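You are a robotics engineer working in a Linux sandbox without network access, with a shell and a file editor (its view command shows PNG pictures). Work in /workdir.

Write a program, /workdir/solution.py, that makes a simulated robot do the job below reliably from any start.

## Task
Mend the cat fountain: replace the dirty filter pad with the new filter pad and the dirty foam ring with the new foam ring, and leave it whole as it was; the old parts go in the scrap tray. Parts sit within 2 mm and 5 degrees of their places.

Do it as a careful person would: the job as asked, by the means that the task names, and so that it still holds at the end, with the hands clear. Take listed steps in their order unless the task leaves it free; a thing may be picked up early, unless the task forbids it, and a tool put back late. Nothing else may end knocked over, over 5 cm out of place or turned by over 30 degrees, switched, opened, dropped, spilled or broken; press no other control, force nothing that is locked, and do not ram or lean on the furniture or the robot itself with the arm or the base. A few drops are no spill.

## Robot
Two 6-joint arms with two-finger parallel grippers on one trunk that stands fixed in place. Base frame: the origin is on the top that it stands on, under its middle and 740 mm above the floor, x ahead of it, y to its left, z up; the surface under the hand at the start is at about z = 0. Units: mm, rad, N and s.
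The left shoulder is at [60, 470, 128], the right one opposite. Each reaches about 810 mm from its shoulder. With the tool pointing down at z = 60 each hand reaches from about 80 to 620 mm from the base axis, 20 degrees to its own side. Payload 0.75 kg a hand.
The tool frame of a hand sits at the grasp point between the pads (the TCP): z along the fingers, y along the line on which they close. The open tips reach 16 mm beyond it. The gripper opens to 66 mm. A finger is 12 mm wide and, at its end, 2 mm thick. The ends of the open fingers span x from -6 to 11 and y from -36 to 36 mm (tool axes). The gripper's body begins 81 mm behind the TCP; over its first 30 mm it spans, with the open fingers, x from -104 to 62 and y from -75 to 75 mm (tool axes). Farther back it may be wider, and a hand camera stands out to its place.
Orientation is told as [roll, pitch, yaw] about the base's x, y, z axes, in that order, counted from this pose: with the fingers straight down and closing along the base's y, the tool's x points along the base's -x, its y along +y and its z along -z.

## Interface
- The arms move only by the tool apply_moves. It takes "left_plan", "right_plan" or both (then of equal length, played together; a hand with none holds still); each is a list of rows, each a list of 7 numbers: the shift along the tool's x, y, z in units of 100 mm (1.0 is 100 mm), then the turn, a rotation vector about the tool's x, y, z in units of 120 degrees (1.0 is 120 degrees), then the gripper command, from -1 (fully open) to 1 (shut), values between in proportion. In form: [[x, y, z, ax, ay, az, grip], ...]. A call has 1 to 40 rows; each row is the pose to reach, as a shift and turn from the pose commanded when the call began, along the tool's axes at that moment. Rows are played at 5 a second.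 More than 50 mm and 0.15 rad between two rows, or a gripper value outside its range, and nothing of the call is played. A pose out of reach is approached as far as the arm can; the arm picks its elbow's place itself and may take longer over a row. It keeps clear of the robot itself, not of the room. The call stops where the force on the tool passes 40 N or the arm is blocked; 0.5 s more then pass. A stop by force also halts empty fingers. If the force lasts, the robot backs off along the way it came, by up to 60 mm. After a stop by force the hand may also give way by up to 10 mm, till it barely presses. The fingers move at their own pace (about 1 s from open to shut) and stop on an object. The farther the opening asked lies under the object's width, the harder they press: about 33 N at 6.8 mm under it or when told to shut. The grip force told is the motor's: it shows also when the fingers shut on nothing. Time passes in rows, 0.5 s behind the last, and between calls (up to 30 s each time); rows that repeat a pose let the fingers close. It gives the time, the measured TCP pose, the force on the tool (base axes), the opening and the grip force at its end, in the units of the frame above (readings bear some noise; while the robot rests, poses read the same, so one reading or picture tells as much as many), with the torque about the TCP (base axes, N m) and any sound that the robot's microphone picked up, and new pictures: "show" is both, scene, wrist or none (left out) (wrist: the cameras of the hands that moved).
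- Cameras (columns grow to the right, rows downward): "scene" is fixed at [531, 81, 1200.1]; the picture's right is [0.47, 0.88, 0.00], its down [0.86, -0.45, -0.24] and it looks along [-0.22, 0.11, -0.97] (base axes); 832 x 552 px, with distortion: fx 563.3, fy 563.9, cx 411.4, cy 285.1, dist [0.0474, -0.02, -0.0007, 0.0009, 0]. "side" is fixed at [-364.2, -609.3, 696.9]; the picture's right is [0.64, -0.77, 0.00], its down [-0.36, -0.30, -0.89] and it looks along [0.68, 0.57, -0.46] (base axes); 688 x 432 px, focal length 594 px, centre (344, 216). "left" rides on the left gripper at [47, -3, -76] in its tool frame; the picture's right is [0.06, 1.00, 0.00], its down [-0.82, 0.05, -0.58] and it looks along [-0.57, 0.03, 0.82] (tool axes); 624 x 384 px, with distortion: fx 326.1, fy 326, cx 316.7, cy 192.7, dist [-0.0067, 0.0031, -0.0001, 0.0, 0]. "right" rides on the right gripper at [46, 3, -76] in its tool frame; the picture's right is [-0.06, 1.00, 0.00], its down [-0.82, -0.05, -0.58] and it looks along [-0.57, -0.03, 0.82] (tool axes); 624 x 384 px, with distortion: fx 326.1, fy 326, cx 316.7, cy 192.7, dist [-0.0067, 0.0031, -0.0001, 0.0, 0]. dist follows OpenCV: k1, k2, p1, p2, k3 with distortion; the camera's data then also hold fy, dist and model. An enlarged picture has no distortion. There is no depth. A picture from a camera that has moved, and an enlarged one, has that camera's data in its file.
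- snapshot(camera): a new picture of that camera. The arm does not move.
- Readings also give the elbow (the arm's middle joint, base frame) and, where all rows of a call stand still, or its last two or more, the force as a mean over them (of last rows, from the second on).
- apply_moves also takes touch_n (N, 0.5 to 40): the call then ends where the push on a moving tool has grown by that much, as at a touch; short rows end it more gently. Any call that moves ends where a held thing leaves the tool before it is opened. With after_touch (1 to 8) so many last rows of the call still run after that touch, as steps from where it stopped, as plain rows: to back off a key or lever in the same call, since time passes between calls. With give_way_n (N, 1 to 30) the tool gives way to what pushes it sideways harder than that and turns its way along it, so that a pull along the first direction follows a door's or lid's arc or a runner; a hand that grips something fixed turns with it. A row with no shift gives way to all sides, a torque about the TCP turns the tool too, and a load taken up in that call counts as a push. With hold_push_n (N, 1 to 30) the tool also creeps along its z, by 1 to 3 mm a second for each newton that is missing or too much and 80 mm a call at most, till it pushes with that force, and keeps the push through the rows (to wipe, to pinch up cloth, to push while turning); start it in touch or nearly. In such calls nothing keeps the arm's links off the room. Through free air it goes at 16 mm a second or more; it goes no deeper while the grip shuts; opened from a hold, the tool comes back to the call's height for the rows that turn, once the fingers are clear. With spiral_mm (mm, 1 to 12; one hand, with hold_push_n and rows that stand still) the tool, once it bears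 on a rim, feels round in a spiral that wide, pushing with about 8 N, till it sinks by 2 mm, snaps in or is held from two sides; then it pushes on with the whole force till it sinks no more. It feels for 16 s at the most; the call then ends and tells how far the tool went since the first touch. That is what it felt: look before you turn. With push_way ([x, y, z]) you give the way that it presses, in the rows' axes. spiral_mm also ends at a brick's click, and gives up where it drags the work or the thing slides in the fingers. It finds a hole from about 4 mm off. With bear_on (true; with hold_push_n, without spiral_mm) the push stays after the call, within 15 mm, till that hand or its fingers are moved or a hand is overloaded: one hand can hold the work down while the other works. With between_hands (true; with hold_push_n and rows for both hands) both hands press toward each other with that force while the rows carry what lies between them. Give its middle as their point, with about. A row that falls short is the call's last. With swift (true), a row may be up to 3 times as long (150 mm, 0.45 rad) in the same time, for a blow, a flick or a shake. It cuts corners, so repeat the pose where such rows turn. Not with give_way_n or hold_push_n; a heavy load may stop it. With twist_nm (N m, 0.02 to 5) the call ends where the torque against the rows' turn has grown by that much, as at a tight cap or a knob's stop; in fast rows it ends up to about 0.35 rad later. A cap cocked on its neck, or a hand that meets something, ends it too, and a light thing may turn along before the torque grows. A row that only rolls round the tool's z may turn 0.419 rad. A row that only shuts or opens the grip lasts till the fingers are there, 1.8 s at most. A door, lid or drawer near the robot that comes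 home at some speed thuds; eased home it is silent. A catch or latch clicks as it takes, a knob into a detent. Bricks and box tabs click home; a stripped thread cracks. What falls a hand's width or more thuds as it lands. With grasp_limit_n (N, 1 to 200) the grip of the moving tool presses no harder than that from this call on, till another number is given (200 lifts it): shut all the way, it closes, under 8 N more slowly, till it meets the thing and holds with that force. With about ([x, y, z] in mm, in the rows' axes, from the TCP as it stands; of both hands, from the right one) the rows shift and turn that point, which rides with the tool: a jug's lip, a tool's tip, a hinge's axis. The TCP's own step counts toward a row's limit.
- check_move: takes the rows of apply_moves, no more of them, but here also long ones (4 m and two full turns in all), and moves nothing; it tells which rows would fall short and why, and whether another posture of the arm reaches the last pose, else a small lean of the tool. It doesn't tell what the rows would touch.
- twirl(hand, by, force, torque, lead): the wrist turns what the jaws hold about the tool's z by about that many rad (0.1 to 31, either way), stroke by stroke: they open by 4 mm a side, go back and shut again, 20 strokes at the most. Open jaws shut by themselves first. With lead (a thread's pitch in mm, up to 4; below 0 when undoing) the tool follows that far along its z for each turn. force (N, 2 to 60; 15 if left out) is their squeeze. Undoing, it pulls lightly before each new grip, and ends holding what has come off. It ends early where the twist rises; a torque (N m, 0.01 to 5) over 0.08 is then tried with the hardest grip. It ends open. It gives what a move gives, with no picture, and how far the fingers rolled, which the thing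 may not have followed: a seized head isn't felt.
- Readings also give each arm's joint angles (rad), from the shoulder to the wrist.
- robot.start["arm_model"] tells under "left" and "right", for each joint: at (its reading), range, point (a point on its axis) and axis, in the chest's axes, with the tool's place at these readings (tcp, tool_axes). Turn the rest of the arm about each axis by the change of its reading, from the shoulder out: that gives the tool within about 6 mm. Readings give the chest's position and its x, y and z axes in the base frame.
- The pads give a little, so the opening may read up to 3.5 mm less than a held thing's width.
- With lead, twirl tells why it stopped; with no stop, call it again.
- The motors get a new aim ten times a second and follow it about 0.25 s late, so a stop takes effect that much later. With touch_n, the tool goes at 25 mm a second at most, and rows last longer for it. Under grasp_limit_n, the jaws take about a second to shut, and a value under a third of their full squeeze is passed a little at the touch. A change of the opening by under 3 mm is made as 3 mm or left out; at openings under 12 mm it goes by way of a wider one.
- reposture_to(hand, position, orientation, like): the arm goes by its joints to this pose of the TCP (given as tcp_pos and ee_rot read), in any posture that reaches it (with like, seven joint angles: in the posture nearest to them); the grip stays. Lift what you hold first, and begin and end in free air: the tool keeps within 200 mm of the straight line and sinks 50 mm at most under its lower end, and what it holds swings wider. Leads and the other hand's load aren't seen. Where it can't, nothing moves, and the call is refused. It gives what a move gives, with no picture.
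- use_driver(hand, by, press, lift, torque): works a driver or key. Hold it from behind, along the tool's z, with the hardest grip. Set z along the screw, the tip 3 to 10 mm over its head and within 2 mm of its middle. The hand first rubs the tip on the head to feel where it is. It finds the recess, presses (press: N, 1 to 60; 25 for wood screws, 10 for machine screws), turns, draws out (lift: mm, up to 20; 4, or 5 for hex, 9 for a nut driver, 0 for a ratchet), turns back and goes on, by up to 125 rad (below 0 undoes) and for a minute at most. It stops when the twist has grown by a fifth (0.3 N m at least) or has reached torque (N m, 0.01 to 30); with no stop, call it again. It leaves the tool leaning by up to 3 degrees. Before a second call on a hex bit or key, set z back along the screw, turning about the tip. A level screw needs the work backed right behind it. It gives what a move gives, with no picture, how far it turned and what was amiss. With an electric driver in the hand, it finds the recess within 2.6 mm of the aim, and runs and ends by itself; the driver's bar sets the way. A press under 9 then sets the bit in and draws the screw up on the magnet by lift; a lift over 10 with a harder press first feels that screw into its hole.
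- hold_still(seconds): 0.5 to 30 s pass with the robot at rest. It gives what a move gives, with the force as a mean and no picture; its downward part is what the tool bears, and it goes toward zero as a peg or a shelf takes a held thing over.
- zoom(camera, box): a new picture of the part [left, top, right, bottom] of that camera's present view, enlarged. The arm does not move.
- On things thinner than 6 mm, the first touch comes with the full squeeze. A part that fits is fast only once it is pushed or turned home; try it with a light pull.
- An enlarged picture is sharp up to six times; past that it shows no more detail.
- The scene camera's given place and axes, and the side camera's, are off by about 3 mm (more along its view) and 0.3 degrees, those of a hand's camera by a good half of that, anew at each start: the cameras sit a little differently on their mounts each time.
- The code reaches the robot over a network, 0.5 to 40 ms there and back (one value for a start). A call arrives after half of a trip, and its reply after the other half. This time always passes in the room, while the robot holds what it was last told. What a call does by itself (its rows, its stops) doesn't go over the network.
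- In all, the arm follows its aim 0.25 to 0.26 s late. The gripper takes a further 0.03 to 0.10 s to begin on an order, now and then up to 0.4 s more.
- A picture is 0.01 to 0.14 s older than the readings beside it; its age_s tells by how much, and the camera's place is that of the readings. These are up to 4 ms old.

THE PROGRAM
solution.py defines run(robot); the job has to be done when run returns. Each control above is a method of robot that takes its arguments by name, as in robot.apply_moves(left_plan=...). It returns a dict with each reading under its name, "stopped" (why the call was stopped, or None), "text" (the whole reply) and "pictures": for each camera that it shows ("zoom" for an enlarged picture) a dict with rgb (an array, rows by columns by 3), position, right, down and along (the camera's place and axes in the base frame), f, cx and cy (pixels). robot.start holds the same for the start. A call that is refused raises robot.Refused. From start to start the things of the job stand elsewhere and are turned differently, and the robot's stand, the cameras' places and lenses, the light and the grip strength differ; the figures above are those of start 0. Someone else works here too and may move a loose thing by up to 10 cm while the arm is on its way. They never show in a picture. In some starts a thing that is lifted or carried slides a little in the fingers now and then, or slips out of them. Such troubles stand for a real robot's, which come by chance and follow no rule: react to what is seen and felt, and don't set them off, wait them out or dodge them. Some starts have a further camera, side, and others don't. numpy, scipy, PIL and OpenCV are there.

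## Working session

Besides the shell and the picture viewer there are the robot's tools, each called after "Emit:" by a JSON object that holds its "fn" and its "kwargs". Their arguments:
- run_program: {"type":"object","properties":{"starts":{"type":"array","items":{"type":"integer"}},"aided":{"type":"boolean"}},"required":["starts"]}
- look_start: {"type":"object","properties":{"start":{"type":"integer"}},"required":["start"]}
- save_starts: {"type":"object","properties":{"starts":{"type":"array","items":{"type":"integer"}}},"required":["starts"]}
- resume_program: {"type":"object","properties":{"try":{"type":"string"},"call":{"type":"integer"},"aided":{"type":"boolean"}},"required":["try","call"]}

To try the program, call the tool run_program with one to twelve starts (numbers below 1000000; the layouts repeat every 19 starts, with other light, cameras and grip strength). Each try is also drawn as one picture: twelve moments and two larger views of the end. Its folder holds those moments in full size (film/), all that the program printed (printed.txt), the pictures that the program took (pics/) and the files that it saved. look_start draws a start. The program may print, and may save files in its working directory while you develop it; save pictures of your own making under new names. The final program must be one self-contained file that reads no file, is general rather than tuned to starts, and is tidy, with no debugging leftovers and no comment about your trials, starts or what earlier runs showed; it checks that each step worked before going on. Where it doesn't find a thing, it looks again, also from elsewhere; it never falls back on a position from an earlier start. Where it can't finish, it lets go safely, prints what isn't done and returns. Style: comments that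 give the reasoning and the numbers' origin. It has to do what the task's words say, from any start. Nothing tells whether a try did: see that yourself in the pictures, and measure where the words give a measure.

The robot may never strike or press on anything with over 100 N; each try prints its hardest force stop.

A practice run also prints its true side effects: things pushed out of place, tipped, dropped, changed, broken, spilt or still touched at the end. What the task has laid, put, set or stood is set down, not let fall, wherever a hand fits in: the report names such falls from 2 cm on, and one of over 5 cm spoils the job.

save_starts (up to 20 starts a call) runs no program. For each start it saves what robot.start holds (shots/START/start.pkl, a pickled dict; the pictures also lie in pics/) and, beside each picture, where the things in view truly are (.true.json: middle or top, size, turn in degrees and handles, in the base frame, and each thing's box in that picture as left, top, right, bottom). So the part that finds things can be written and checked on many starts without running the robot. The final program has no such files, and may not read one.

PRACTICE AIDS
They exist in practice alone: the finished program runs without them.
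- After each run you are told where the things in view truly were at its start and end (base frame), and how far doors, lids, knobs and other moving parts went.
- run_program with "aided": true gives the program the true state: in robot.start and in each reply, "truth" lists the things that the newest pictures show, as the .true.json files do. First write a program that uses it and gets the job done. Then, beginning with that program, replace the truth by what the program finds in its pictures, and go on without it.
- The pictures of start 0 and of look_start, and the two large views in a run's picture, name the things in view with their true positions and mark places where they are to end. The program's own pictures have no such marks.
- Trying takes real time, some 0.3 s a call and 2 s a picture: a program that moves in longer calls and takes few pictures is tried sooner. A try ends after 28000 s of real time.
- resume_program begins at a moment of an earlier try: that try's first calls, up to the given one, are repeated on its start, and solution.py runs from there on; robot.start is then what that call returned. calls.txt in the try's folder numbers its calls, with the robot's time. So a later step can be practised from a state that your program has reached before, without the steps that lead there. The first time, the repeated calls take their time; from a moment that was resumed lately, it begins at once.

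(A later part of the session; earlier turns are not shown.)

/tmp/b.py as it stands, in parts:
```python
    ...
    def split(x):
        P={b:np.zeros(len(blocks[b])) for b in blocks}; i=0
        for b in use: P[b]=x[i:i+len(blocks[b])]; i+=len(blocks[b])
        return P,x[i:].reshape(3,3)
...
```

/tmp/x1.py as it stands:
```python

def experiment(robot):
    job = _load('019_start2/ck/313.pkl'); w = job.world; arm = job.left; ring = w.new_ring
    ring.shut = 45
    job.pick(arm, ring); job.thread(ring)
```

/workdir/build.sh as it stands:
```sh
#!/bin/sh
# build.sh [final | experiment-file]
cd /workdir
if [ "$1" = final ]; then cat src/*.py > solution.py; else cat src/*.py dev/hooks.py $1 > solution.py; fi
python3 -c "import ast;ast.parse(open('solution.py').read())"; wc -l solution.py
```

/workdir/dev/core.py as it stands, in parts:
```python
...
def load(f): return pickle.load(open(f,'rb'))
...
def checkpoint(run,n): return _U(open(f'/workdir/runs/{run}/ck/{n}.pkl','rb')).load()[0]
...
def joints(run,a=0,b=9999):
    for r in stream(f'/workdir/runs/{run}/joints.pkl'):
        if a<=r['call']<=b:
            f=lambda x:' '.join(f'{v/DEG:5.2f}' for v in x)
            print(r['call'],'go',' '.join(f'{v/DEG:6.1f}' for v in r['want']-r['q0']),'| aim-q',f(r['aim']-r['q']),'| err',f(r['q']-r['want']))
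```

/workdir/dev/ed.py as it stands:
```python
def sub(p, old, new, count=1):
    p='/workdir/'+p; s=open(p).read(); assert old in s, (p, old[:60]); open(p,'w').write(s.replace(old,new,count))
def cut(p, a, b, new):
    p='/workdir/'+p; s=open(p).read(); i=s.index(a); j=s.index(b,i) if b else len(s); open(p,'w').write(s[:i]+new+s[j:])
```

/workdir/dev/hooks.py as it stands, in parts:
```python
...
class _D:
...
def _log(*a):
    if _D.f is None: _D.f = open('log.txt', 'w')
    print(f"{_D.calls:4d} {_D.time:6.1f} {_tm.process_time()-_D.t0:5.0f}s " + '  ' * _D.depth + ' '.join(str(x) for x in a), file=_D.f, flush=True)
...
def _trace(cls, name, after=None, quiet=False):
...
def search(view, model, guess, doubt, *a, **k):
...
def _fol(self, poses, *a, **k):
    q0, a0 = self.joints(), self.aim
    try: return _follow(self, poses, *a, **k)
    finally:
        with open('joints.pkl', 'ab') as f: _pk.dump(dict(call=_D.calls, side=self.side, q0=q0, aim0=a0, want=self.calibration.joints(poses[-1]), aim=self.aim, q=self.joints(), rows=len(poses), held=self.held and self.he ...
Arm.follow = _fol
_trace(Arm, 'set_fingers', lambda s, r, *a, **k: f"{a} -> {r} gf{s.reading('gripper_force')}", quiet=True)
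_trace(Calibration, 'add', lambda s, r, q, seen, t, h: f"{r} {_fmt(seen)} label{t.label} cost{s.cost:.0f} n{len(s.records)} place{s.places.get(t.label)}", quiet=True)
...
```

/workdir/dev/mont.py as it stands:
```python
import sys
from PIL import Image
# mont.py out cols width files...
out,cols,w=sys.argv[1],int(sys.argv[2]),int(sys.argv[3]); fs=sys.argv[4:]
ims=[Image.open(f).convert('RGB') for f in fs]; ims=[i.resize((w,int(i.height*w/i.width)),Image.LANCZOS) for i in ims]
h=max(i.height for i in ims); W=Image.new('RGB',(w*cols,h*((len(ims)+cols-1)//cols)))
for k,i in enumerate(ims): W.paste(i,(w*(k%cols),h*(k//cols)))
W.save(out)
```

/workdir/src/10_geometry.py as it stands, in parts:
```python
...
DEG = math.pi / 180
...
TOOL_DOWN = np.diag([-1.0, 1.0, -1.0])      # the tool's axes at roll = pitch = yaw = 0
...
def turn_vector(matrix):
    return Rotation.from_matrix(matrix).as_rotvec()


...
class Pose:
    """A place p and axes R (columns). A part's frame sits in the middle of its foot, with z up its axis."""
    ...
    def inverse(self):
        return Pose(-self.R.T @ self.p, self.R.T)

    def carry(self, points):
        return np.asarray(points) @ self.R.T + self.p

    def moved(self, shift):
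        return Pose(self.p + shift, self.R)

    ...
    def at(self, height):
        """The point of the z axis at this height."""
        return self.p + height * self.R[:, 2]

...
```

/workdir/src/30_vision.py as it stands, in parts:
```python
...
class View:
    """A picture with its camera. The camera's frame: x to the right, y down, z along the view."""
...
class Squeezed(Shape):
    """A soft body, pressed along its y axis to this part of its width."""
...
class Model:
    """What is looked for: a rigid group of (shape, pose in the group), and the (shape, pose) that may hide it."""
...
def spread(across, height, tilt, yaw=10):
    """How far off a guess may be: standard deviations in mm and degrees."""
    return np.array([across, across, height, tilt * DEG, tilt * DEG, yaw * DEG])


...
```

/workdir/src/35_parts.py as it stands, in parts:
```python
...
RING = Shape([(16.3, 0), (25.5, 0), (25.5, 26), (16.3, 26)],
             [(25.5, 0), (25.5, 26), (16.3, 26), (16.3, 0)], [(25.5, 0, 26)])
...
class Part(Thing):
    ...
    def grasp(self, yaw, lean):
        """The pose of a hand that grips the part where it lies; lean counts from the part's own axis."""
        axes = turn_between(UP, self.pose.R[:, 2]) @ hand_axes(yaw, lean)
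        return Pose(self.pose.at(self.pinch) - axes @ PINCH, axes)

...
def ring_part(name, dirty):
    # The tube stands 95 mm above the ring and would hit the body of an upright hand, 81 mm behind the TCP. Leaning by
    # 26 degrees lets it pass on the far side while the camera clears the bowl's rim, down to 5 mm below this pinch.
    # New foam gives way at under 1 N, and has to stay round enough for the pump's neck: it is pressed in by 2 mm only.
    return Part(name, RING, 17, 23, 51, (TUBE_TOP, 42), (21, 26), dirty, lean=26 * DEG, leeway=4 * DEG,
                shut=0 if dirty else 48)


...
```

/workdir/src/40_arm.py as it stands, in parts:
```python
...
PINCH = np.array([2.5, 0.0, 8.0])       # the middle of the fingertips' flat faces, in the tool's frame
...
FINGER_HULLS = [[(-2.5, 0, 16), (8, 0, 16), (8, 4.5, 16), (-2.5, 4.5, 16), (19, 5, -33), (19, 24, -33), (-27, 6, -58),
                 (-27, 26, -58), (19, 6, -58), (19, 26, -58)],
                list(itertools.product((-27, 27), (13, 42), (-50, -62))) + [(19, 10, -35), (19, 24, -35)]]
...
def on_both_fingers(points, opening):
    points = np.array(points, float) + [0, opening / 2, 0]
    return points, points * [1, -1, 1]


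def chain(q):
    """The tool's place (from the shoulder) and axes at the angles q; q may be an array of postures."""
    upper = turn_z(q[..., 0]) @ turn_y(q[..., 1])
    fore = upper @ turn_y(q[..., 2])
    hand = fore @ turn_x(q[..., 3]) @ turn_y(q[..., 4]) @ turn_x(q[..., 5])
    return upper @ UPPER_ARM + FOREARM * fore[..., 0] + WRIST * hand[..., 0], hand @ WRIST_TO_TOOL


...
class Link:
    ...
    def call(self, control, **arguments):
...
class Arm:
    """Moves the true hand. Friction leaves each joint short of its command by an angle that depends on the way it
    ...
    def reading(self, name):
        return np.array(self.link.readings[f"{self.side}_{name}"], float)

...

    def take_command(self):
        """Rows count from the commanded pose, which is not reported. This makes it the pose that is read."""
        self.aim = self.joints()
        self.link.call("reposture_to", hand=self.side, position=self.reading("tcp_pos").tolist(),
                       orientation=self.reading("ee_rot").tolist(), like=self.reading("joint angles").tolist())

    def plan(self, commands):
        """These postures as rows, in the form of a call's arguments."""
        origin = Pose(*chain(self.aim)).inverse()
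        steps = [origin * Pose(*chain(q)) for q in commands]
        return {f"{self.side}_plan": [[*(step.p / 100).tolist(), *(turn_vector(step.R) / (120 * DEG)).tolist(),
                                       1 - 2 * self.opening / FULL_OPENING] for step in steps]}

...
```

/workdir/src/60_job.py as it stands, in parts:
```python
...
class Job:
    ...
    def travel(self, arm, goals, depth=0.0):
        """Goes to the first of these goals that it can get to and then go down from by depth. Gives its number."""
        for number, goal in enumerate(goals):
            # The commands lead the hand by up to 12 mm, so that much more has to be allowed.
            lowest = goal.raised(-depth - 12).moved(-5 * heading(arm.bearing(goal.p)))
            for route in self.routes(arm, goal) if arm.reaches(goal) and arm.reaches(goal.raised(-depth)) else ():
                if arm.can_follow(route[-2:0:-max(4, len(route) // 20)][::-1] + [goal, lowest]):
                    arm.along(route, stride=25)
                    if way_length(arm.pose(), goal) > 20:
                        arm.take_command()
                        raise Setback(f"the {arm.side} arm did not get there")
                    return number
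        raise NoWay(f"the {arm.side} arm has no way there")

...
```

```bash
cd /workdir && python3 - <<'EOF'
exec(open('/workdir/dev/core.py').read())
joints('022_start2')
EOF
```

```text
315 go   28.8  -49.4   72.0   -0.3    2.6    0.8 | aim-q  0.02 -1.76 -0.10  0.17  0.39 -0.40 | err  0.03 -0.75  0.12  0.01 -0.47  0.15
319 go    6.6   -5.9   15.1  -23.7  -29.5   45.0 | aim-q  0.12  0.12 -0.00 -0.19 -0.30  0.33 | err -0.09 -0.24 -0.06  0.37 -0.07 -0.66
321 go    0.1    0.2    0.1   -0.4    0.1    0.7 | aim-q  0.19 -0.04 -0.05 -0.42  0.18  0.58 | err -0.10  0.09  0.04  0.38  0.05 -0.70
322 go    0.1   -0.1   -0.0   -0.4   -0.0    0.7 | aim-q  0.12 -1.63 -0.26  0.28  0.01 -0.52 | err  0.03 -0.32  0.21 -0.53 -0.34  0.63
323 go   -0.0    2.4    1.0   -2.1   -2.6    2.3 | aim-q  0.05  0.14 -0.24  0.44  0.05 -0.53 | err -0.14 -0.05  0.19 -0.48 -0.15  0.41
324 go    0.1    2.5    0.9   -3.2   -3.1    3.7 | aim-q -0.03  0.06  0.02  0.40 -0.32 -0.54 | err  0.17  0.02 -0.06 -0.43  0.23  0.42
325 go   -0.2    0.7    0.4   -0.8   -1.1    1.0 | aim-q -0.23 -0.13 -0.12  0.83 -0.03 -0.74 | err  0.14  0.22  0.08 -0.87 -0.06  0.63
326 go   -0.1    0.1    0.1    0.2   -0.4    0.1 | aim-q -0.18  0.04 -0.27  0.88  0.01 -0.84 | err  0.09  0.05  0.23 -0.73 -0.11  0.56
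328 go    0.2   -4.1   -1.9    6.4    5.4   -6.9 | aim-q  0.10 -1.01 -0.50 -0.52  0.24  0.57 | err  0.04 -0.71 -0.13  0.67  0.05 -0.86
331 go  -52.1   -4.6  -21.8   25.5   22.1  -48.1 | aim-q  0.12 -0.01  0.40 -1.23 -0.32  0.91 | err -0.21  0.10 -0.44  1.38  0.22 -1.20
334 go    0.2   -0.1    0.5   -1.4   -0.3    1.2 | aim-q  0.27 -1.54  0.17 -1.46 -0.29  1.02 | err -0.08 -0.21  0.09  1.33  0.04 -1.04
335 go    0.1    0.2   -0.1   -1.3   -0.0    1.0 | aim-q  0.26  0.21 -0.52 -1.33 -0.17  0.97 | err -0.01 -0.13 -0.01  1.00 -0.11 -0.77
336 go    0.0    0.1    0.0   -1.0    0.1    0.8 | aim-q  0.32  0.21 -0.48 -1.57  0.37  1.36 | err -0.07 -0.04 -0.03  1.02 -0.12 -0.93
337 go    0.1    0.0    0.0   -1.0    0.1    0.9 | aim-q  0.35  0.14 -0.34 -1.50  0.32  1.23 | err -0.10  0.06 -0.15  0.75  0.01 -0.58
338 go    0.1    0.5    1.6   -0.8   -2.0    0.6 | aim-q  0.37  0.19  0.18 -1.51 -0.17  1.29 | err -0.04  0.01  0.02  0.56 -0.00 -0.41
339 go    0.0    0.2    0.5   -0.6   -0.8    0.4 | aim-q  0.42  0.01  0.22 -1.54 -0.03  1.35 | err -0.10  0.19 -0.02  0.59 -0.14 -0.47
340 go    0.1    0.1    0.6   -0.6   -0.7    0.5 | aim-q  0.38  0.01  0.35 -1.47 -0.46  1.23 | err -0.06  0.00 -0.15  0.53  0.29 -0.35
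341 go    0.0    1.0    2.2   -0.5   -3.3    0.4 | aim-q  0.41  0.18  0.51 -1.56 -0.48  1.41 | err -0.08  0.02 -0.30  0.62  0.31 -0.53
342 go    0.1    1.1    2.2   -0.6   -3.4    0.5 | aim-q  0.16  0.03  0.51 -1.31 -0.34  0.89 | err  0.17  0.17 -0.31  0.36  0.17 -0.01
343 go   -0.2    1.2    2.1   -0.4   -3.3    0.0 | aim-q  0.05  0.18  0.36 -1.44 -0.34  1.28 | err  0.06  0.02 -0.16  0.49  0.17 -0.40
344 go   -0.1    1.5    1.8   -0.5   -3.3    0.4 | aim-q  0.01  0.25  0.38 -1.36 -0.31  1.02 | err  0.10 -0.05 -0.17  0.42  0.14 -0.14
345 go   -0.1    1.7    1.7   -0.4   -3.3    0.2 | aim-q -0.06  0.06  0.28 -1.22 -0.14  0.77 | err  0.17  0.14 -0.08  0.27 -0.03  0.11
346 go   -0.2    1.4    1.3   -0.3   -2.8   -0.1 | aim-q -0.14  0.02  0.37 -1.11 -0.19  0.49 | err  0.26  0.18 -0.17  0.16  0.02  0.29
347 go   -0.3    0.3    0.5   -0.2   -0.9   -0.3 | aim-q  0.05  0.17  0.13 -1.69 -0.03  1.44 | err  0.06  0.03  0.07  0.75 -0.14 -1.12
348 go   -0.1    0.5    0.3   -0.8   -0.7    1.1 | aim-q  0.08  0.17  0.47 -1.84 -0.32  1.91 | err  0.03  0.03 -0.27  0.89  0.15 -1.03
349 go   -0.0    2.0    1.4   -0.9   -3.4    1.1 | aim-q  0.26  0.19  0.53 -1.96 -0.51  1.87 | err -0.14  0.01 -0.32  1.02  0.34 -0.99
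350 go    0.1    0.6    0.6   -1.0   -1.2    1.0 | aim-q  0.30  0.20  0.60 -1.61 -0.48  1.50 | err  0.02  0.00 -0.40  0.67  0.31 -0.63
351 go   -0.0    0.3    0.5   -0.7   -0.7    0.6 | aim-q  0.06  0.18  0.66 -1.58 -0.52  1.45 | err  0.05  0.02 -0.45  0.64  0.35 -0.57
353 go    0.1  -12.6  -13.7    0.1   26.3   -0.1 | aim-q  0.08 -1.46 -0.52 -1.11  0.23  0.62 | err  0.24 -0.09  0.00  0.66  0.09 -0.30
```

```bash
cd /workdir && cat > /tmp/e5.py <<'EOF'
exec(open('/workdir/dev/ed.py').read())
cut('src/40_arm.py','    def take_command(self):','    def plan(self','''    def take_command(self, aim):
        """Rows count from the commanded pose, which is not reported and creeps away from their sum. This call names
        it outright."""
        pose = Pose(*chain(aim)).moved(self.shoulder)
        self.link.call("reposture_to", hand=self.side, position=pose.p.tolist(),
                       orientation=Rotation.from_matrix(pose.R @ TOOL_DOWN).as_euler("xyz").tolist(),
                       like=self.reading("joint angles").tolist())
        self.aim = aim

''')
sub('src/60_job.py','''                        arm.take_command()
''','''                        arm.take_command(arm.joints())
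''')
sub('src/60_job.py','''            arm.take_command()
''','')
sub('src/60_job.py','''Gives its number."""
''','''Gives its number."""
        arm.take_command(arm.aim)
''')
sub('dev/hooks.py','''_trace(Arm, 'set_fingers',''','''_tc = Arm.take_command
def _take(self, aim):
    p, t = self.pose(), _D.time; _tc(self, aim); _log('SYNC', self.pose().p - p.p, turn_vector(self.pose().R @ p.R.T) / DEG, round(_D.time - t, 1))
Arm.take_command = _take
_trace(Arm, 'set_fingers',''')
EOF
python3 /tmp/e5.py; ./build.sh /tmp/x1.py
```

```text
1969 solution.py
```

Emit:
{"fn": "resume_program", "kwargs": {"try": "019_start2", "call": 313, "aided": true}}

```text
start 2: the program ran to its end; ended at 521 s after 42 calls; force stops 0; side effects: none; picture: runs/023_start2/film.png
truly, at the start (base frame, mm): cat fountain bowl middle [187.0, 117.0, 69.0], turned -122.0 degrees; foam ring middle [359.0, 326.0, 13.0], turned -87.0 degrees; filter pad middle [286.0, 514.0, 11.0], turned -10.0 degrees; steel dome middle [187.0, 117.0, 98.0], turned -122.0 degrees; flower spout middle [187.0, 117.0, 139.0], turned -122.0 degrees; scrap tray top [440.0, -120.0, 4.0], turned -90.0 degrees; leaflet middle [589.0, 256.0, 133.0], turned -92.0 degrees
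truly, at the end (base frame, mm): cat fountain bowl middle [187.0, 117.0, 69.0], turned -122.0 degrees; foam ring middle [187.0, 116.0, 30.0], turned -114.0 degrees; pump cage middle [279.0, 248.0, 25.0], turned -98.0 degrees; filter holder middle [466.0, 583.0, 17.0], turned -37.0 degrees; filter pad middle [286.0, 514.0, 11.0], turned -10.0 degrees; steel dome middle [14.0, 215.0, 24.0], turned -152.0 degrees; flower spout middle [333.0, 163.0, 17.0], turned -37.0 degrees; dirty filter pad middle [441.0, -161.0, 15.0], turned -170.0 degrees; dirty foam ring middle [441.0, -54.0, 17.0], turned -106.0 degrees; scrap tray top [440.0, -120.0, 4.0], turned -90.0 degrees; scrap tray middle [440.0, -120.0, 15.0], turned -90.0 degrees; leaflet middle [589.0, 256.0, 133.0], turned -92.0 degrees
calls 355 time 521 cpu 1
```

```bash
cd /workdir && grep -E "SYNC|STOPP" runs/023_start2/log.txt | cut -c1-120; python3 - <<'EOF'
exec(open('/workdir/dev/core.py').read())
joints('023_start2')
EOF
```

```text
 314  462.7     0s     SYNC [ 0.3 -0.   1. ] [-0.05 -0.03  0.  ] 462.7
 319  470.0     0s   SYNC [-0.1  0.1  0. ] [-0.  0. -0.] 0.8
 328  481.7     0s     STOPPED stopped in row 2 (left hand): the held thing left the tool; the commanded pose is now the
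 331  484.5     1s   SYNC [-0.5   0.21 -0.  ] [ 0.05  0.19 -0.11] 0.9
316 go   28.8  -49.4   72.1   -0.2    2.5    0.8 | aim-q  0.18 -1.76  0.06  0.02  0.13  0.07 | err -0.13 -0.76 -0.03  0.16 -0.20 -0.32
321 go    6.7   -5.9   15.2  -23.8  -29.7   45.4 | aim-q  0.10  0.20 -0.03  0.19 -0.20 -0.28 | err  0.04 -0.31  0.08 -0.12 -0.22  0.25
323 go   -0.0    0.3   -0.1    0.2    0.2   -0.3 | aim-q -0.11  0.20 -0.64  0.07  0.14 -0.31 | err  0.01 -0.10  0.02  0.16 -0.01  0.01
324 go   -0.0    2.3    1.2   -2.9   -3.2    3.1 | aim-q -0.13  0.15 -0.16  0.06 -0.14 -0.29 | err  0.02  0.02  0.15  0.04 -0.13  0.08
325 go   -0.0    2.5    1.0   -3.8   -3.1    4.0 | aim-q -0.10 -0.08 -0.00  0.15 -0.23 -0.32 | err -0.01  0.25 -0.01 -0.05 -0.03  0.11
326 go    0.0    0.4    0.3   -1.1   -0.8    1.2 | aim-q -0.11  0.14 -0.08  0.20 -0.26 -0.52 | err  0.01  0.04  0.07 -0.11 -0.00  0.31
327 go   -0.0    0.2    0.0   -0.3   -0.3    0.1 | aim-q -0.20  0.07 -0.05  0.26 -0.33 -0.44 | err  0.10  0.10 -0.02 -0.17  0.06  0.24
329 go   -0.1   -4.2   -1.8    6.4    5.3   -7.1 | aim-q  0.15 -0.88 -0.58 -0.25  0.34  0.45 | err -0.26 -0.98 -0.05  0.39 -0.20 -0.76
333 go  -51.9   -4.3  -21.9   25.6   22.4  -48.2 | aim-q -0.06 -0.16 -0.08  0.01  0.02 -0.07 | err -0.05  0.33  0.07  0.12 -0.29 -0.24
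336 go   -0.0   -0.3   -0.1    0.0    0.4    0.1 | aim-q -0.06 -1.79 -0.74  0.22  0.55 -0.06 | err -0.02 -0.17  0.09 -0.15 -0.33 -0.06
337 go    0.0    0.2   -0.1    0.1    0.3    0.1 | aim-q  0.09  0.08 -0.82  0.01  0.48 -0.15 | err  0.03 -0.09  0.11  0.17 -0.03  0.04
338 go   -0.0    0.1   -0.1   -0.2    0.0   -0.0 | aim-q -0.08  0.13 -0.88 -0.16  0.49 -0.16 | err  0.01 -0.08  0.09  0.18 -0.01  0.01
339 go   -0.0    0.1   -0.1   -0.2    0.0   -0.0 | aim-q -0.08  0.19 -0.94 -0.29  0.49 -0.16 | err  0.01 -0.08  0.09  0.18 -0.01  0.01
340 go   -0.0    0.6    1.4   -0.2   -2.0   -0.0 | aim-q -0.18 -0.12  0.30  0.30 -0.65 -0.64 | err  0.11  0.22 -0.47 -0.53  0.69  0.48
341 go   -0.1    0.0    1.0    0.5   -1.5   -0.5 | aim-q -0.05 -0.15  0.22 -0.05 -0.71 -0.27 | err -0.03  0.04 -0.39  0.01  0.75  0.11
342 go    0.0    0.2    1.0    0.0   -1.6   -0.1 | aim-q  0.18 -0.02  0.02 -0.17 -0.19  0.31 | err -0.08  0.13 -0.20  0.12  0.23 -0.47
343 go    0.1    0.9    2.2   -0.1   -3.3    0.4 | aim-q  0.19  0.02  0.07 -0.39 -0.28  0.48 | err -0.09  0.08 -0.24  0.16  0.32 -0.59
344 go    0.1    1.1    2.2   -0.1   -3.4    0.5 | aim-q  0.13  0.12  0.06 -0.25 -0.37  0.19 | err -0.03 -0.01 -0.24  0.01  0.41 -0.30
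345 go    0.0    1.3    2.0    0.1   -3.5    0.2 | aim-q -0.05 -0.09  0.22  0.12 -0.31 -0.14 | err  0.15  0.20 -0.39 -0.16  0.35  0.02
346 go   -0.2    1.3    2.0    0.3   -3.5   -0.1 | aim-q -0.06 -0.03  0.17  0.08 -0.61 -0.03 | err -0.01  0.13 -0.35 -0.12  0.66 -0.14
347 go    0.0    1.5    1.9    0.2   -3.8    0.0 | aim-q -0.05  0.00  0.30  0.15 -0.77 -0.07 | err -0.01  0.10 -0.47 -0.20  0.81 -0.05
348 go    0.0    1.5    1.7    0.3   -3.6   -0.1 | aim-q -0.02 -0.05  0.24  0.21 -0.61 -0.13 | err -0.03  0.15 -0.42 -0.26  0.65  0.02
349 go    0.0    0.4    0.8    0.3   -1.5   -0.1 | aim-q  0.19 -0.05  0.21  0.04 -0.63 -0.05 | err -0.09  0.16 -0.38 -0.09  0.67 -0.08
350 go    0.1    0.4    0.7    0.1   -1.5    0.0 | aim-q  0.20 -0.10 -0.21 -0.72  0.17  0.96 | err -0.10  0.21  0.04  0.67 -0.13 -1.08
351 go    0.1    1.8    1.1   -0.5   -3.1    0.9 | aim-q  0.16 -0.18 -0.03 -0.48  0.02  0.48 | err -0.06  0.29 -0.15  0.25  0.02 -0.60
352 go    0.1    0.3    0.4   -0.2   -0.9    0.5 | aim-q  0.21  0.04  0.21 -0.50 -0.44  0.54 | err -0.11  0.07 -0.38  0.27  0.48 -0.65
353 go    0.1    0.2    0.5   -0.2   -0.9    0.6 | aim-q  0.15  0.32  0.20 -0.29 -0.53  0.29 | err -0.05 -0.21 -0.37  0.05  0.57 -0.40
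355 go    0.1  -12.4  -13.9   -0.9   26.3    1.2 | aim-q  0.13 -1.67 -1.03 -0.23  0.60  0.25 | err -0.03 -0.12  0.12  0.00 -0.12 -0.36
```

```bash
cd /workdir && sed -i 's/shut=0 if dirty else 48)/shut=0 if dirty else 46)/' src/35_parts.py && python3 - <<'EOF'
exec(open('/workdir/dev/ed.py').read())
sub('dev/hooks.py','''rows=len(poses),''','''rows=len(poses), path=np.array([self.calibration.joints(p) for p in poses]), F=self.reading('force'),''')
EOF
./build.sh
```

```text
1964 solution.py
```

Emit:
{"fn": "run_program", "kwargs": {"starts": [10,11,12,13], "aided": true}}

```text
start 10: the program ran to its end; ended at 889 s after 631 calls; force stops 0; side effects: none; picture: runs/024_start10/film.png
truly, at the start (base frame, mm): cat fountain bowl middle [183.0, 144.0, 69.0], turned -117.0 degrees; foam ring middle [345.0, 196.0, 13.0], turned 13.0 degrees; filter pad middle [379.0, 436.0, 11.0], turned 136.0 degrees; steel dome middle [183.0, 144.0, 98.0], turned -117.0 degrees; flower spout middle [183.0, 144.0, 139.0], turned -117.0 degrees; scrap tray top [440.0, -120.0, 4.0], turned -90.0 degrees
truly, at the end (base frame, mm): cat fountain bowl middle [183.0, 144.0, 69.0], turned -117.0 degrees; foam ring middle [183.0, 143.0, 30.0], turned 35.0 degrees; filter pad middle [181.0, 143.0, 78.0], turned 64.0 degrees; steel dome middle [183.0, 144.0, 98.0], turned -117.0 degrees; flower spout middle [183.0, 144.0, 139.0], turned -117.0 degrees; dirty filter pad middle [440.0, -162.0, 15.0], turned -164.0 degrees; dirty foam ring middle [439.0, -49.0, 17.0], turned -101.0 degrees; scrap tray top [440.0, -120.0, 4.0], turned -90.0 degrees
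The fountain is mended.
calls 631 time 888 cpu 43

start 11: the program ran to its end; ended at 946 s after 673 calls; force stops 0; side effects: none; picture: runs/024_start11/film.png
truly, at the start (base frame, mm): cat fountain bowl middle [251.0, 158.0, 69.0], turned -73.0 degrees; foam ring middle [412.0, 284.0, 13.0], turned -31.0 degrees; filter pad middle [293.0, 468.0, 11.0], turned 32.0 degrees; steel dome middle [251.0, 158.0, 98.0], turned -73.0 degrees; flower spout middle [251.0, 158.0, 139.0], turned -73.0 degrees; scrap tray top [440.0, -120.0, 4.0], turned -90.0 degrees; leaflet middle [590.0, 307.0, 133.0], turned -86.0 degrees
truly, at the end (base frame, mm): cat fountain bowl middle [251.0, 157.0, 69.0], turned -73.0 degrees; filter pad middle [252.0, 157.0, 78.0], turned -13.0 degrees; steel dome middle [252.0, 156.0, 98.0], turned -4.0 degrees; flower spout middle [252.0, 157.0, 139.0], turned -73.0 degrees; dirty filter pad middle [440.0, -160.0, 15.0], turned -133.0 degrees; dirty foam ring middle [438.0, -52.0, 17.0], turned 8.0 degrees; scrap tray top [440.0, -120.0, 4.0], turned -90.0 degrees
The fountain is mended.
calls 673 time 946 cpu 42

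start 12: the program ran to its end; ended at 869 s after 778 calls; force stops 0; side effects: none; picture: runs/024_start12/film.png
truly, at the start (base frame, mm): cat fountain bowl middle [111.0, 142.0, 69.0], turned -90.0 degrees; foam ring middle [296.0, 122.0, 13.0], turned 169.0 degrees; filter pad middle [225.0, 388.0, 11.0], turned -109.0 degrees; steel dome middle [111.0, 142.0, 98.0], turned -90.0 degrees; flower spout middle [111.0, 142.0, 139.0], turned -90.0 degrees; scrap tray top [340.0, -120.0, 4.0], turned -90.0 degrees; leaflet middle [486.0, 259.0, 133.0], turned -91.0 degrees
truly, at the end (base frame, mm): cat fountain bowl middle [111.0, 142.0, 69.0], turned -90.0 degrees; foam ring middle [110.0, 142.0, 30.0], turned -166.0 degrees; filter pad middle [112.0, 141.0, 78.0], turned -149.0 degrees; steel dome middle [111.0, 142.0, 98.0], turned -93.0 degrees; flower spout middle [110.0, 142.0, 139.0], turned -89.0 degrees; dirty filter pad middle [340.0, -159.0, 15.0], turned -128.0 degrees; dirty foam ring middle [341.0, -52.0, 17.0], turned -71.0 degrees; scrap tray top [340.0, -120.0, 4.0], turned -90.0 degrees; leaflet middle [486.0, 259.0, 133.0], turned -91.0 degrees; scrap tray middle [340.0, -120.0, 15.0], turned -90.0 degrees
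Cannot finish: the left arm has no way there.
The fountain is mended.
calls 778 time 869 cpu 36

start 13: the program ran to its end; ended at 839 s after 611 calls; force stops 0; side effects: none; picture: runs/024_start13/film.png
truly, at the start (base frame, mm): cat fountain bowl middle [194.0, 215.0, 69.0], turned -79.0 degrees; foam ring middle [444.0, 179.0, 13.0], turned -128.0 degrees; filter pad middle [344.0, 414.0, 11.0], turned 89.0 degrees; steel dome middle [194.0, 215.0, 98.0], turned -79.0 degrees; flower spout middle [194.0, 215.0, 139.0], turned -79.0 degrees; scrap tray top [440.0, -120.0, 4.0], turned -90.0 degrees; leaflet middle [597.0, 257.0, 133.0], turned -90.0 degrees
truly, at the end (base frame, mm): cat fountain bowl middle [194.0, 215.0, 69.0], turned -79.0 degrees; foam ring middle [195.0, 215.0, 30.0], turned -152.0 degrees; filter pad middle [194.0, 215.0, 78.0], turned 41.0 degrees; steel dome middle [194.0, 215.0, 98.0], turned -83.0 degrees; flower spout middle [194.0, 214.0, 139.0], turned -80.0 degrees; dirty filter pad middle [439.0, -160.0, 15.0], turned -138.0 degrees; dirty foam ring middle [440.0, -60.0, 17.0], turned -71.0 degrees; scrap tray top [440.0, -120.0, 4.0], turned -90.0 degrees
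The fountain is mended.
calls 611 time 838 cpu 32
```

```bash
cd /workdir && sed -i 's/TRUTH|STOPPED|SOUND|!!|add False|REJECT/TRUTH|STOPPED|SOUND|!!|add False/' dev/ev && dev/ev 024 10 130; grep -c REJECT runs/024*/log.txt; grep REJECT runs/024_start12/log.txt | sed -E 's/^ *([0-9]+).*REJECT/\1/' | awk 'NR%25==1' | cut -c1-160; grep -E "steel dome" runs/024_start11/log.txt | grep -E "sight|grip|thread|put_down" | head -0; grep -A1 -E "sight left steel|gauge left steel" runs/024_start11/log.txt | head -0; grep -E "= True.*foot(0|74).0 tilt0" runs/024_start11/log.txt | grep -E " (24|98)\.\]" | sed -E 's/  */ /g' | cut -c1-160
```

```text
== 024_start10 calls 631 time 888 cpu 43
353 STOPPED stopped in row 2 (left hand): the held thing left the tool
373 !! thread Setback the new foam ring jams on the tube
383 !! check_grip Setback the new foam ring has slipped out
465 TRUTH filter holder [507. 580. 17.] -33.0 -> [507. 582. 17.] -33.0 tilt 0
== 024_start11 calls 673 time 946 cpu 42
193 TRUTH dirty filter pad [155. -19. 11.] -94.0 -> [157. -20. 11.] -94.0 tilt 0
306 TRUTH dirty foam ring [251. 158. 30.] -73.0 -> [251. 156. 30.] -73.0 tilt 0
309 !! check_grip Setback the dirty foam ring has slipped out
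377 STOPPED stopped in row 2 (left hand): the held thing left the tool
565 STOPPED stopped in row 7 (left hand): the held thing left the tool
565 !! along Setback the left arm was stopped: stopped in row 7 (left hand): the held thing left the tool
569 !! check_grip Setback the steel dome has slipped out
== 024_start12 calls 778 time 869 cpu 36
322 TRUTH dirty foam ring [111. 142. 30.] -90.0 -> [109. 142. 30.] -90.0 tilt 0
355 STOPPED stopped in row 2 (left hand): the held thing left the tool
633 !! rest NoWay the left arm has no way there
644 !! rest NoWay the left arm has no way there
655 !! rest NoWay the left arm has no way there
666 !! rest NoWay the left arm has no way there
677 !! rest NoWay the left arm has no way there
688 !! rest NoWay the left arm has no way there
697 !! rest NoWay the left arm has no way there
706 !! rest NoWay the left arm has no way there
== 024_start13 calls 611 time 838 cpu 32
348 STOPPED stopped in row 2 (left hand): the held thing left the tool
runs/024_start10/log.txt:0
runs/024_start11/log.txt:0
runs/024_start12/log.txt:128
runs/024_start13/log.txt:0
626 left hand would fall short: row 20, 21, 22 (row 20: joint 6 at its end (1 is at the shoulder); short by 14.0 mm and 3.072 rad; another posture of the 
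660 left hand would fall short: row 20, 21, 22 (row 20: joint 6 at its end (1 is at the shoulder); short by 14.0 mm and 3.072 rad; another posture of the 
692 left hand would fall short: row 20, 21, 22 (row 20: joint 6 at its end (1 is at the shoulder); short by 16.0 mm and 3.072 rad; another posture of the 
720 left hand would fall short: row 20, 21, 22 (row 20: joint 6 at its end (1 is at the shoulder); short by 15.0 mm and 3.072 rad; another posture of the 
748 left hand would fall short: row 20, 21, 22 (row 20: joint 6 at its end (1 is at the shoulder); short by 14.0 mm and 3.072 rad; another posture of the 
776 left hand would fall short: row 20, 21, 22 (row 20: joint 6 at its end (1 is at the shoulder); short by 14.0 mm and 3.072 rad; another posture of the 
 95 132.8 14s = True <[258.36 162.94 74. ] tilt0.0 yaw0.0> true[251. 157. 98.] foot74.0 tilt0 yaw-73.0
 100 137.7 15s = True <[258.46 162.63 74. ] tilt0.0 yaw0.0> true[251. 157. 98.] foot74.0 tilt0 yaw-73.0
 123 172.6 15s = True <[415.66 635.2 0. ] tilt0.0 yaw82.1> true[416. 629. 24.] foot0.0 tilt0 yaw1.0
 550 782.9 35s = True <[415.93 636.47 0. ] tilt0.0 yaw82.1> true[416. 629. 24.] foot0.0 tilt0 yaw1.0
 555 788.0 36s = True <[415.9 636.54 0. ] tilt0.0 yaw82.1> true[416. 629. 24.] foot0.0 tilt0 yaw1.0
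 573 806.8 38s = True <[425.24 623.76 -0.86] tilt0.1 yaw8.4> true[425. 616. 24.] foot0.0 tilt0 yaw0.0
 577 812.3 38s = True <[424.98 622.97 0. ] tilt0.0 yaw8.4> true[425. 616. 24.] foot0.0 tilt0 yaw0.0
 585 825.8 39s = True <[424.94 622.98 0. ] tilt0.0 yaw8.4> true[425. 616. 24.] foot0.0 tilt0 yaw0.0
 590 830.9 39s = True <[425.02 623.05 0. ] tilt0.0 yaw8.4> true[425. 616. 24.] foot0.0 tilt0 yaw0.0
 623 876.7 40s = True <[258.34 161.63 74. ] tilt0.0 yaw0.0> true[252. 157. 98.] foot74.0 tilt0 yaw-4.0
 627 883.5 40s = True <[258.99 161.93 74. ] tilt0.0 yaw0.0> true[252. 157. 98.] foot74.0 tilt0 yaw-4.0
```

```bash
cd /workdir && dev/lg 024_start10 353 392 "search|add |SYNC|!!" | cut -c1-150 | head -60; dev/lg 024_start11 303 310 "add |SYNC|!!" | cut -c1-150 | head -20
```

```text
353 STOPPED stopped in row 2 (left hand): the held thing left the tool; the commanded pose is now the measured one
353 set_fingers (46,) -> 44.5 gf2.0
353 lift left new foam ring -1.64
354 along <H[342.64 201.08 56.24] lean26.1 yaw-93> off[2.28 -1.53 5.36] [-0.74 -0.59 0.42] F[-0.4 0.6 -7.4] w44.1
354 check_grip left
355 = grip pinch[0.07 0.05 -0.03] axis[-25.24 -0.48 -51.43] true[347. 194. 43.] foot30.0 tilt1 yaw13.0
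355 thread new foam ring
358 along <H[180.46 148.86 181.29] lean26.1 yaw-69> off[0.41 0.31 1.66] [-0.01 0.22 0.03] F[0.1 0. 4.7] w44.1
358 review
359 check_grip left
360 = grip pinch[-0. 0.06 0.2] axis[-25.23 -0.47 -51.44] true[184. 143. 165.] foot151.0 tilt0 yaw36.0
360 lower left <H[180.39 149.01 46.46] lean26.1 yaw-69> (123.00,27)
361 along <H[180.39 149.01 171.46] lean26.1 yaw-69> off[-0.12 0.17 0.24] [-0.02 0.22 0.05] F[1.2 -0.6 5.5] w44.1
362 along <H[180.39 149.01 167.46] lean26.1 yaw-69> off[-0.19 0.05 0.23] [0.03 0.24 0.06] F[0.8 -0.7 6.4] w44.1
363 along <H[180.39 149.01 163.46] lean26.1 yaw-69> off[-1.16 0.61 -0.39] [0.03 0.23 0.08] F[0.3 -0.8 5.9] w44.1
364 along <H[180.39 149.01 148.46] lean26.1 yaw-69> off[-0.29 1.01 -0.67] [0.03 0.1 0.06] F[-1.1 -1. 6.3] w44.1
365 along <H[180.39 149.01 133.46] lean26.1 yaw-69> off[-0.24 0.42 0.15] [0.09 0.11 0.21] F[-0.2 -1.6 6.2] w44.1
366 along <H[180.39 149.01 118.46] lean26.1 yaw-69> off[-0.53 0.92 -0.13] [-0.19 0.3 0.1] F[0.7 -0.9 5.7] w44.1
367 along <H[180.39 149.01 103.46] lean26.1 yaw-69> off[-0.82 0.35 0.64] [-0.12 -0.13 0.34] F[1.4 -1.3 5.3] w44.1
368 along <H[180.39 149.01 88.46] lean26.1 yaw-69> off[-0.83 0.56 0.62] [-0.09 0.08 0.57] F[0.5 -2.2 6.1] w44.1
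369 along <H[180.39 149.01 75.46] lean26.1 yaw-69> off[-0.94 0.49 0.01] [-0.16 0.25 0.51] F[0.1 -2.3 6.5] w44.1
370 along <H[180.39 149.01 71.46] lean26.1 yaw-69> off[-0.49 0.08 0.77] [-0.16 0.24 0.51] F[0.1 -0.4 5.7] w44.1
371 along <H[180.39 149.01 67.46] lean26.1 yaw-69> off[-0.45 0.15 0.63] [0.02 0.25 0.43] F[-0.5 -2.7 5.] w47.1
372 along <H[180.39 149.01 52.46] lean26.1 yaw-69> off[0.46 0.02 2.4] [-0.35 -0.05 0.35] F[-0.5 -1. 9.6] w47.1
373 along <H[180.39 149.01 48.46] lean26.1 yaw-69> off[0.49 -0.47 4.59] [-0.81 -0.43 0.32] F[1.7 0.7 12.2] w47.1
373 = 6.59
375 recover
375 check_grip left
376 = grip pinch[4.56 -0.75 6.54] axis[-19.2 2.72 -53.91] true[183. 142. 26.] foot13.0 tilt0 yaw36.0
376 rise left
377 along <H[180.88 148.54 193.5] lean27.0 yaw-69> off[-0.32 1.36 0.03] [-0.51 -0.23 0.07] F[-1. -0.8 -7.4] w47.1
377 rise right
377 install new foam ring
377 park new foam ring
377 fetch left new foam ring
377 put_down left .
380 along <H[333.7 173.79 99.08] lean19.8 yaw-137> off[-0.97 0.27 -1.22] [0.14 0.04 0.43] F[1. -0.6 4.7] w47.1
380 review
381 check_grip left
383 set_fingers (73.0,) -> 66.1 gf0.0
385 recover
385 rise left
385 rise right
385 trace new foam ring
385 rest right
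388 along <H[287.99 231.36 219.59] lean0.0 yaw-47> off[0.16 0.29 -0.27] [-0.04 -0.01 0.37] F[-0.3 0.8 -7.1] w66.1
389 trace v082 new foam ring (0) 130
389 = True <[181.14 147.32 17.41] tilt0.5 yaw-0.1> true[183. 142. 30.] foot17.0 tilt0 yaw35.0
389 locate left new foam ring
392 along <H[168.27 194.35 198.05] lean0.0 yaw-69> off[-2.03 -0.45 2.07] [-0.41 0.1 -0.26] F[4.6 -9.8 4.5] w66.1
303 along <H[257.78 163.67 53.43] lean26.0 yaw-57> off[-0.37 0.34 -0.86] [0.11 0.03 -0.1] F[0.2 -1.7 4.8] w66.0
304 along <H[257.78 163.67 49.43] lean26.0 yaw-57> off[-0.36 0.06 -0.24] [0.26 0.12 -0.05] F[-0.2 -0.6 5.4] w66.0
305 along <H[257.78 163.67 48.29] lean26.0 yaw-57> off[-0.37 0.35 0.11] [0.16 0.06 -0.1] F[0. -1.7 5.1] w66.0
305 = 0.00
306 TRUTH dirty foam ring [251. 158. 30.] -73.0 -> [251. 156. 30.] -73.0 tilt 0
306 set_fingers (0,) -> 48.8 gf13.0
306 lift left dirty foam ring -1.00
307 along <H[257.75 163.78 183.59] lean26.0 yaw-57> off[-1.01 0.1 0.37] [0.46 0.13 -0.24] F[0.2 -1.4 -6.5] w33.6
307 check_grip left
309 set_fingers (73.0,) -> 66.0 gf0.1
```

```bash
cd /workdir && for d in runs/015* runs/018* runs/024*; do echo -n "$(basename $d): "; grep -A3 -E "lift left dirty foam" $d/log.txt | grep -E "along|search" | sed -E 's/.*(w[0-9.]+)$/\1/; s/.*(share[0-9.]+).*/\1/' | tr '\n' ' '; grep -B1 -E "lift left dirty foam" $d/log.txt | grep set_f | sed -E 's/.*->//' | tr '\n' ' '; echo; done; dev/lg 024_start11 307 345 "search|add |SYNC|!!|along" | cut -c1-150 | head -30; grep -E "^ *30[6-9]" runs/024_start11/log.txt | grep search | cut -c1-100 | head -3; ls runs/024_start11/*.png
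```

```text
015_start0: 
015_start1: 
015_start2: 
015_start3: 
015_start4: 
015_start5: 
018_start2: w49.6 share0.91  49.9 gf15.0 
018_start3: w48.6 share0.79  48.9 gf12.6 
018_start4: w49.4 share0.91  49.4 gf15.1 
018_start6: w49.8 share0.91  49.8 gf16.0 
018_start7: w49.2 share0.90  49.2 gf12.7 
018_start9: w49.8 share0.92  50.0 gf12.3 
024_start10: w49.0 share0.80  49.0 gf15.4 
024_start11: w33.6 w50.4 share0.91  48.8 gf13.0  50.6 gf12.8 
024_start12: w49.6 share0.94  49.6 gf16.0 
024_start13: w49.0 share0.82  49.0 gf12.8 
307 check_grip left
309 set_fingers (73.0,) -> 66.0 gf0.1
311 recover
311 rise left
311 rise right
311 trace dirty foam ring
311 rest right
315 trace v071 dirty foam ring (0) 130
315 = True <[258.96 161.55 31.9] tilt20.5 yaw1.0> true[247. 155. 46.] foot24.0 tilt22 yaw-67.0
315 locate left dirty foam ring
319 sight left dirty foam ring 20 v072
319 = True <[258.72 162.12 33.12] tilt21.4 yaw1.1> true[247. 155. 46.] foot24.0 tilt22 yaw-67.0
319 scrap dirty foam ring
319 fetch left dirty foam ring
319 take_over left dirty foam ring
319 rest right
319 pick left dirty foam ring .
319 locate left dirty foam ring
323 sight left dirty foam ring 20 v073
323 = True <[258.88 162.41 33.09] tilt21.4 yaw1.1> true[247. 155. 46.] foot24.0 tilt22 yaw-67.0
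324 set_fingers (73.0,) -> 66.0 gf0.2
327 sight left dirty foam ring
328 = True <[258.72 162.64 33.31] tilt21.3 yaw1.1> true[247. 155. 46.] foot24.0 tilt22 yaw-67.0
329 lower left <H[237.64 153.22 95.45] lean11.8 yaw-129>
335 = 0.00
335 sight left dirty foam ring
336 = True <[258.99 162.26 33.17] tilt21.3 yaw0.8> true[247. 155. 46.] foot24.0 tilt22 yaw-67.0
338 lower left <H[249.4 158.44 62.73] lean12.0 yaw-129>
342 = 0.00
343 set_fingers (0,) -> 50.6 gf12.8
runs/024_start11/film.png
runs/024_start11/rec1_left.png
runs/024_start11/rec1_scene.png
runs/024_start11/rec2_left.png
runs/024_start11/rec2_scene.png
```

```bash
cd /workdir && ls runs/024_start11/pics | grep -E "^(30[5-9]|31[01])" ; sed -n 305,311p runs/024_start11/calls.txt; ls runs/024_start11/pics | wc -l; ls runs/024_start11/pics | sed -n '120,140p' | tr '\n' ' '
```

```text
306_left.json
306_left.png
310_scene.json
310_scene.png
311_left.json
311_left.png
305 434.5 s apply_moves
306 436.2 s apply_moves
307 440.9 s apply_moves
308 440.9 s snapshot
309 442.2 s apply_moves
310 442.2 s snapshot
311 442.3 s snapshot
280
280_left.png 285_left.json 285_left.png 290_left.json 290_left.png 297_left.json 297_left.png 306_left.json 306_left.png 310_scene.json 310_scene.png 311_left.json 311_left.png 319_left.json 319_left.png 323_left.json 323_left.png 329_left.json 329_left.png 338_left.json 338_left.png 
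```

```bash
cd /workdir && python3 dev/mont.py /tmp/m.png 3 620 runs/024_start11/pics/297_left.png runs/024_start11/pics/306_left.png runs/024_start11/pics/311_left.png
```

```text
(no output)
```

View /tmp/m.png

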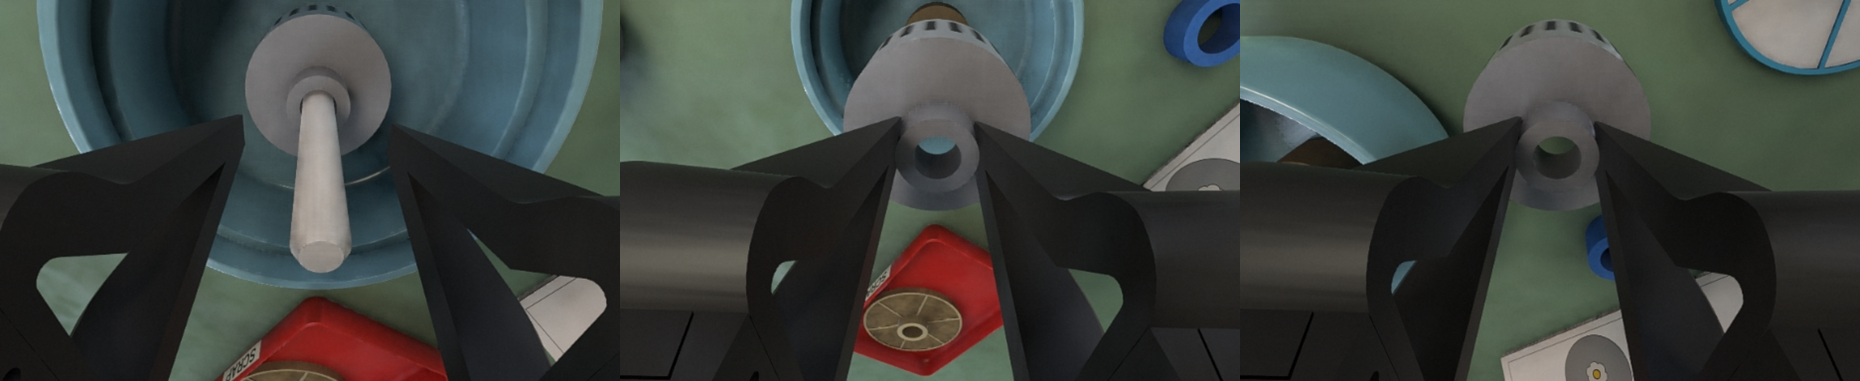

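```bash
cd /workdir && cat > dev/pic <<'EOF'
#!/usr/bin/env python3
# pic run call [call...] : the pictures of these snapshot calls (nearest at or after) as /tmp/m.png
import sys,glob,subprocess
run=glob.glob(f'/workdir/runs/{sys.argv[1]}*')[0]
calls=[int(l.split()[0]) for l in open(run+'/calls.txt') if l.split()[-1] in('snapshot','zoom')]
files=[f for f in sorted(glob.glob(run+'/pics/*.png'),key=lambda f:int(f.split('/')[-1].split('_')[0])) if not f.split('/')[-1].startswith('000')]
calls=calls[len(calls)-len(files):]
sel=[files[next(i for i,c in enumerate(calls) if c>=int(a))] for a in sys.argv[2:]]
subprocess.run(['python3','/workdir/dev/mont.py','/tmp/m.png',str(min(3,len(sel))),'620',*sel])
EOF
chmod +x dev/pic; dev/pic 024_start11 298 308 311
```

```text
(no output)
```

View /tmp/m.png

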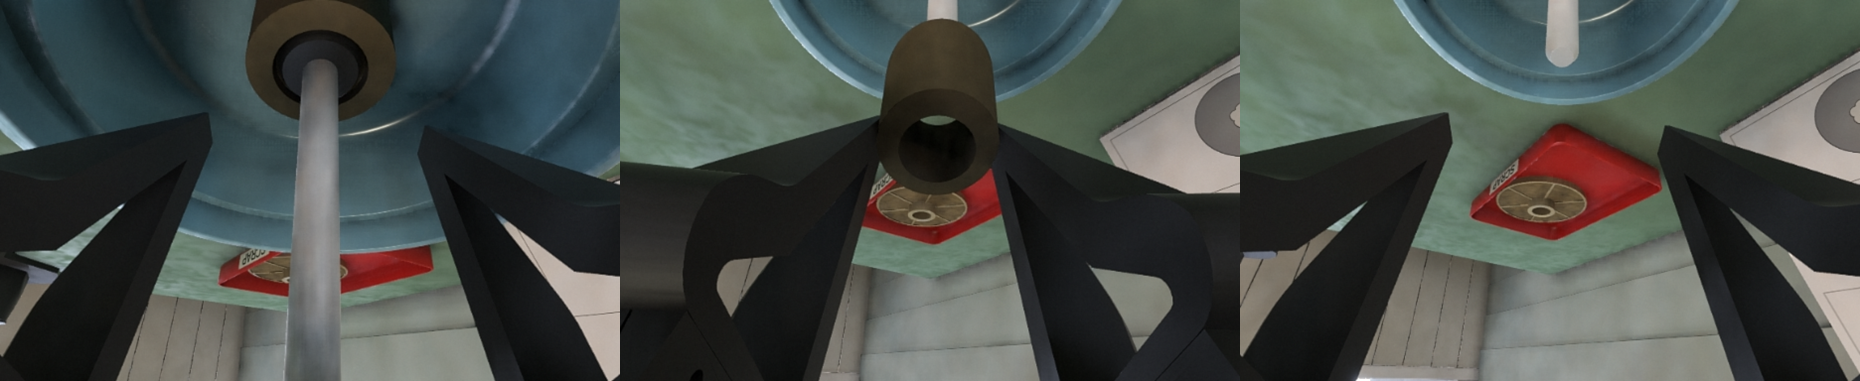

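```bash
cd /workdir && cat >> dev/core.py <<'EOF'
def picture_at(run,call):
    run=glob.glob(f'/workdir/runs/{run}*')[0]
    calls=[int(l.split()[0]) for l in open(run+'/calls.txt') if l.split()[-1] in('snapshot','zoom')]
    files=[f for f in sorted(glob.glob(run+'/pics/*.png'),key=lambda f:int(f.split('/')[-1].split('_')[0])) if not f.split('/')[-1].startswith('000')]
    calls=calls[len(calls)-len(files):]
    return files[next(i for i,c in enumerate(calls) if c>=call)]
EOF
ls runs/024_start11/ck | sort -n | tr '\n' ' '; python3 - <<'EOF'
exec(open('/workdir/dev/core.py').read())
job=checkpoint('024_start11',max(int(f.split('/')[-1][:-4]) for f in glob.glob('runs/024_start11/ck/*') if int(f.split('/')[-1][:-4])<300))
arm=job.left
f=picture_at('024_start11',308); j=json.load(open(f[:-4]+'.json')); print(list(j))
pic=dict(rgb=cv2.imread(f)[...,::-1],position=[0,0,0],right=[1,0,0],down=[0,1,0],along=[0,0,1],f=j['f'],fy=j['fy'],cx=j['cx'],cy=j['cy'],dist=j['dist'])
v=View(pic); v.camera=arm.mount
for hull in FINGER_HULLS:
    for c in on_both_fingers(hull,33.6):
        l=arm.mount.inverse().carry(c); px=v.centre+v.focal*l[:,:2]/l[:,2:]; cv2.fillConvexPoly(v.hidden,cv2.convexHull(np.round(px).astype(np.int32)),1)
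ring=job.world.old_ring; ring.pose=Pose(); grip=ring.grasp(0,26*DEG).inverse()
ims=[]
for sx in (0.9,1,1.1,1.2):
  for sy in (0.64,0.68,0.72):
    sh=Squeezed(RING,sy); sh.scale=np.array([sx,sy,1]); m=Model([(sh,Pose())])
    s=search(v,m,grip,spread(2,2,2.9,5),8,depths=(0,4),tries=2); print(sx,sy,round(s.share,2),s.count,s.pose.at(23)-PINCH)
EOF
```

```text
0.pkl 62.pkl 78.pkl 91.pkl 110.pkl 123.pkl 147.pkl 195.pkl 208.pkl 233.pkl 246.pkl 270.pkl 283.pkl 345.pkl 358.pkl 379.pkl 410.pkl 426.pkl 458.pkl 475.pkl 501.pkl 519.pkl 546.pkl 562.pkl 600.pkl 627.pkl 644.pkl 664.pkl 670.pkl 673.pkl ['position', 'right', 'down', 'along', 'f', 'cx', 'cy', 'fy', 'dist', 'model', 'age_s']
0.9 0.64 0.93 151 [ 3.05 -0.19 -3.9 ]
0.9 0.68 0.75 123 [ 1.33 -0.06 -0.39]
0.9 0.72 0.59 95 [-0.48  0.15  3.25]
1 0.64 0.73 115 [ 2.56 -0.2  -3.6 ]
1 0.68 0.93 152 [-0.03  0.01  1.59]
1 0.72 0.84 137 [-1.61  0.16  4.85]
1.1 0.64 0.66 100 [ 1.85 -0.22 -2.97]
1.1 0.68 0.71 115 [-0.2  -0.04  1.22]
1.1 0.72 0.91 147 [-2.89  0.23  6.54]
1.2 0.64 0.41 69 [ 2.88 -0.34  1.44]
1.2 0.68 0.64 100 [-0.07  0.01  1.13]
1.2 0.72 0.69 114 [-3.43  0.18  6.86]
```

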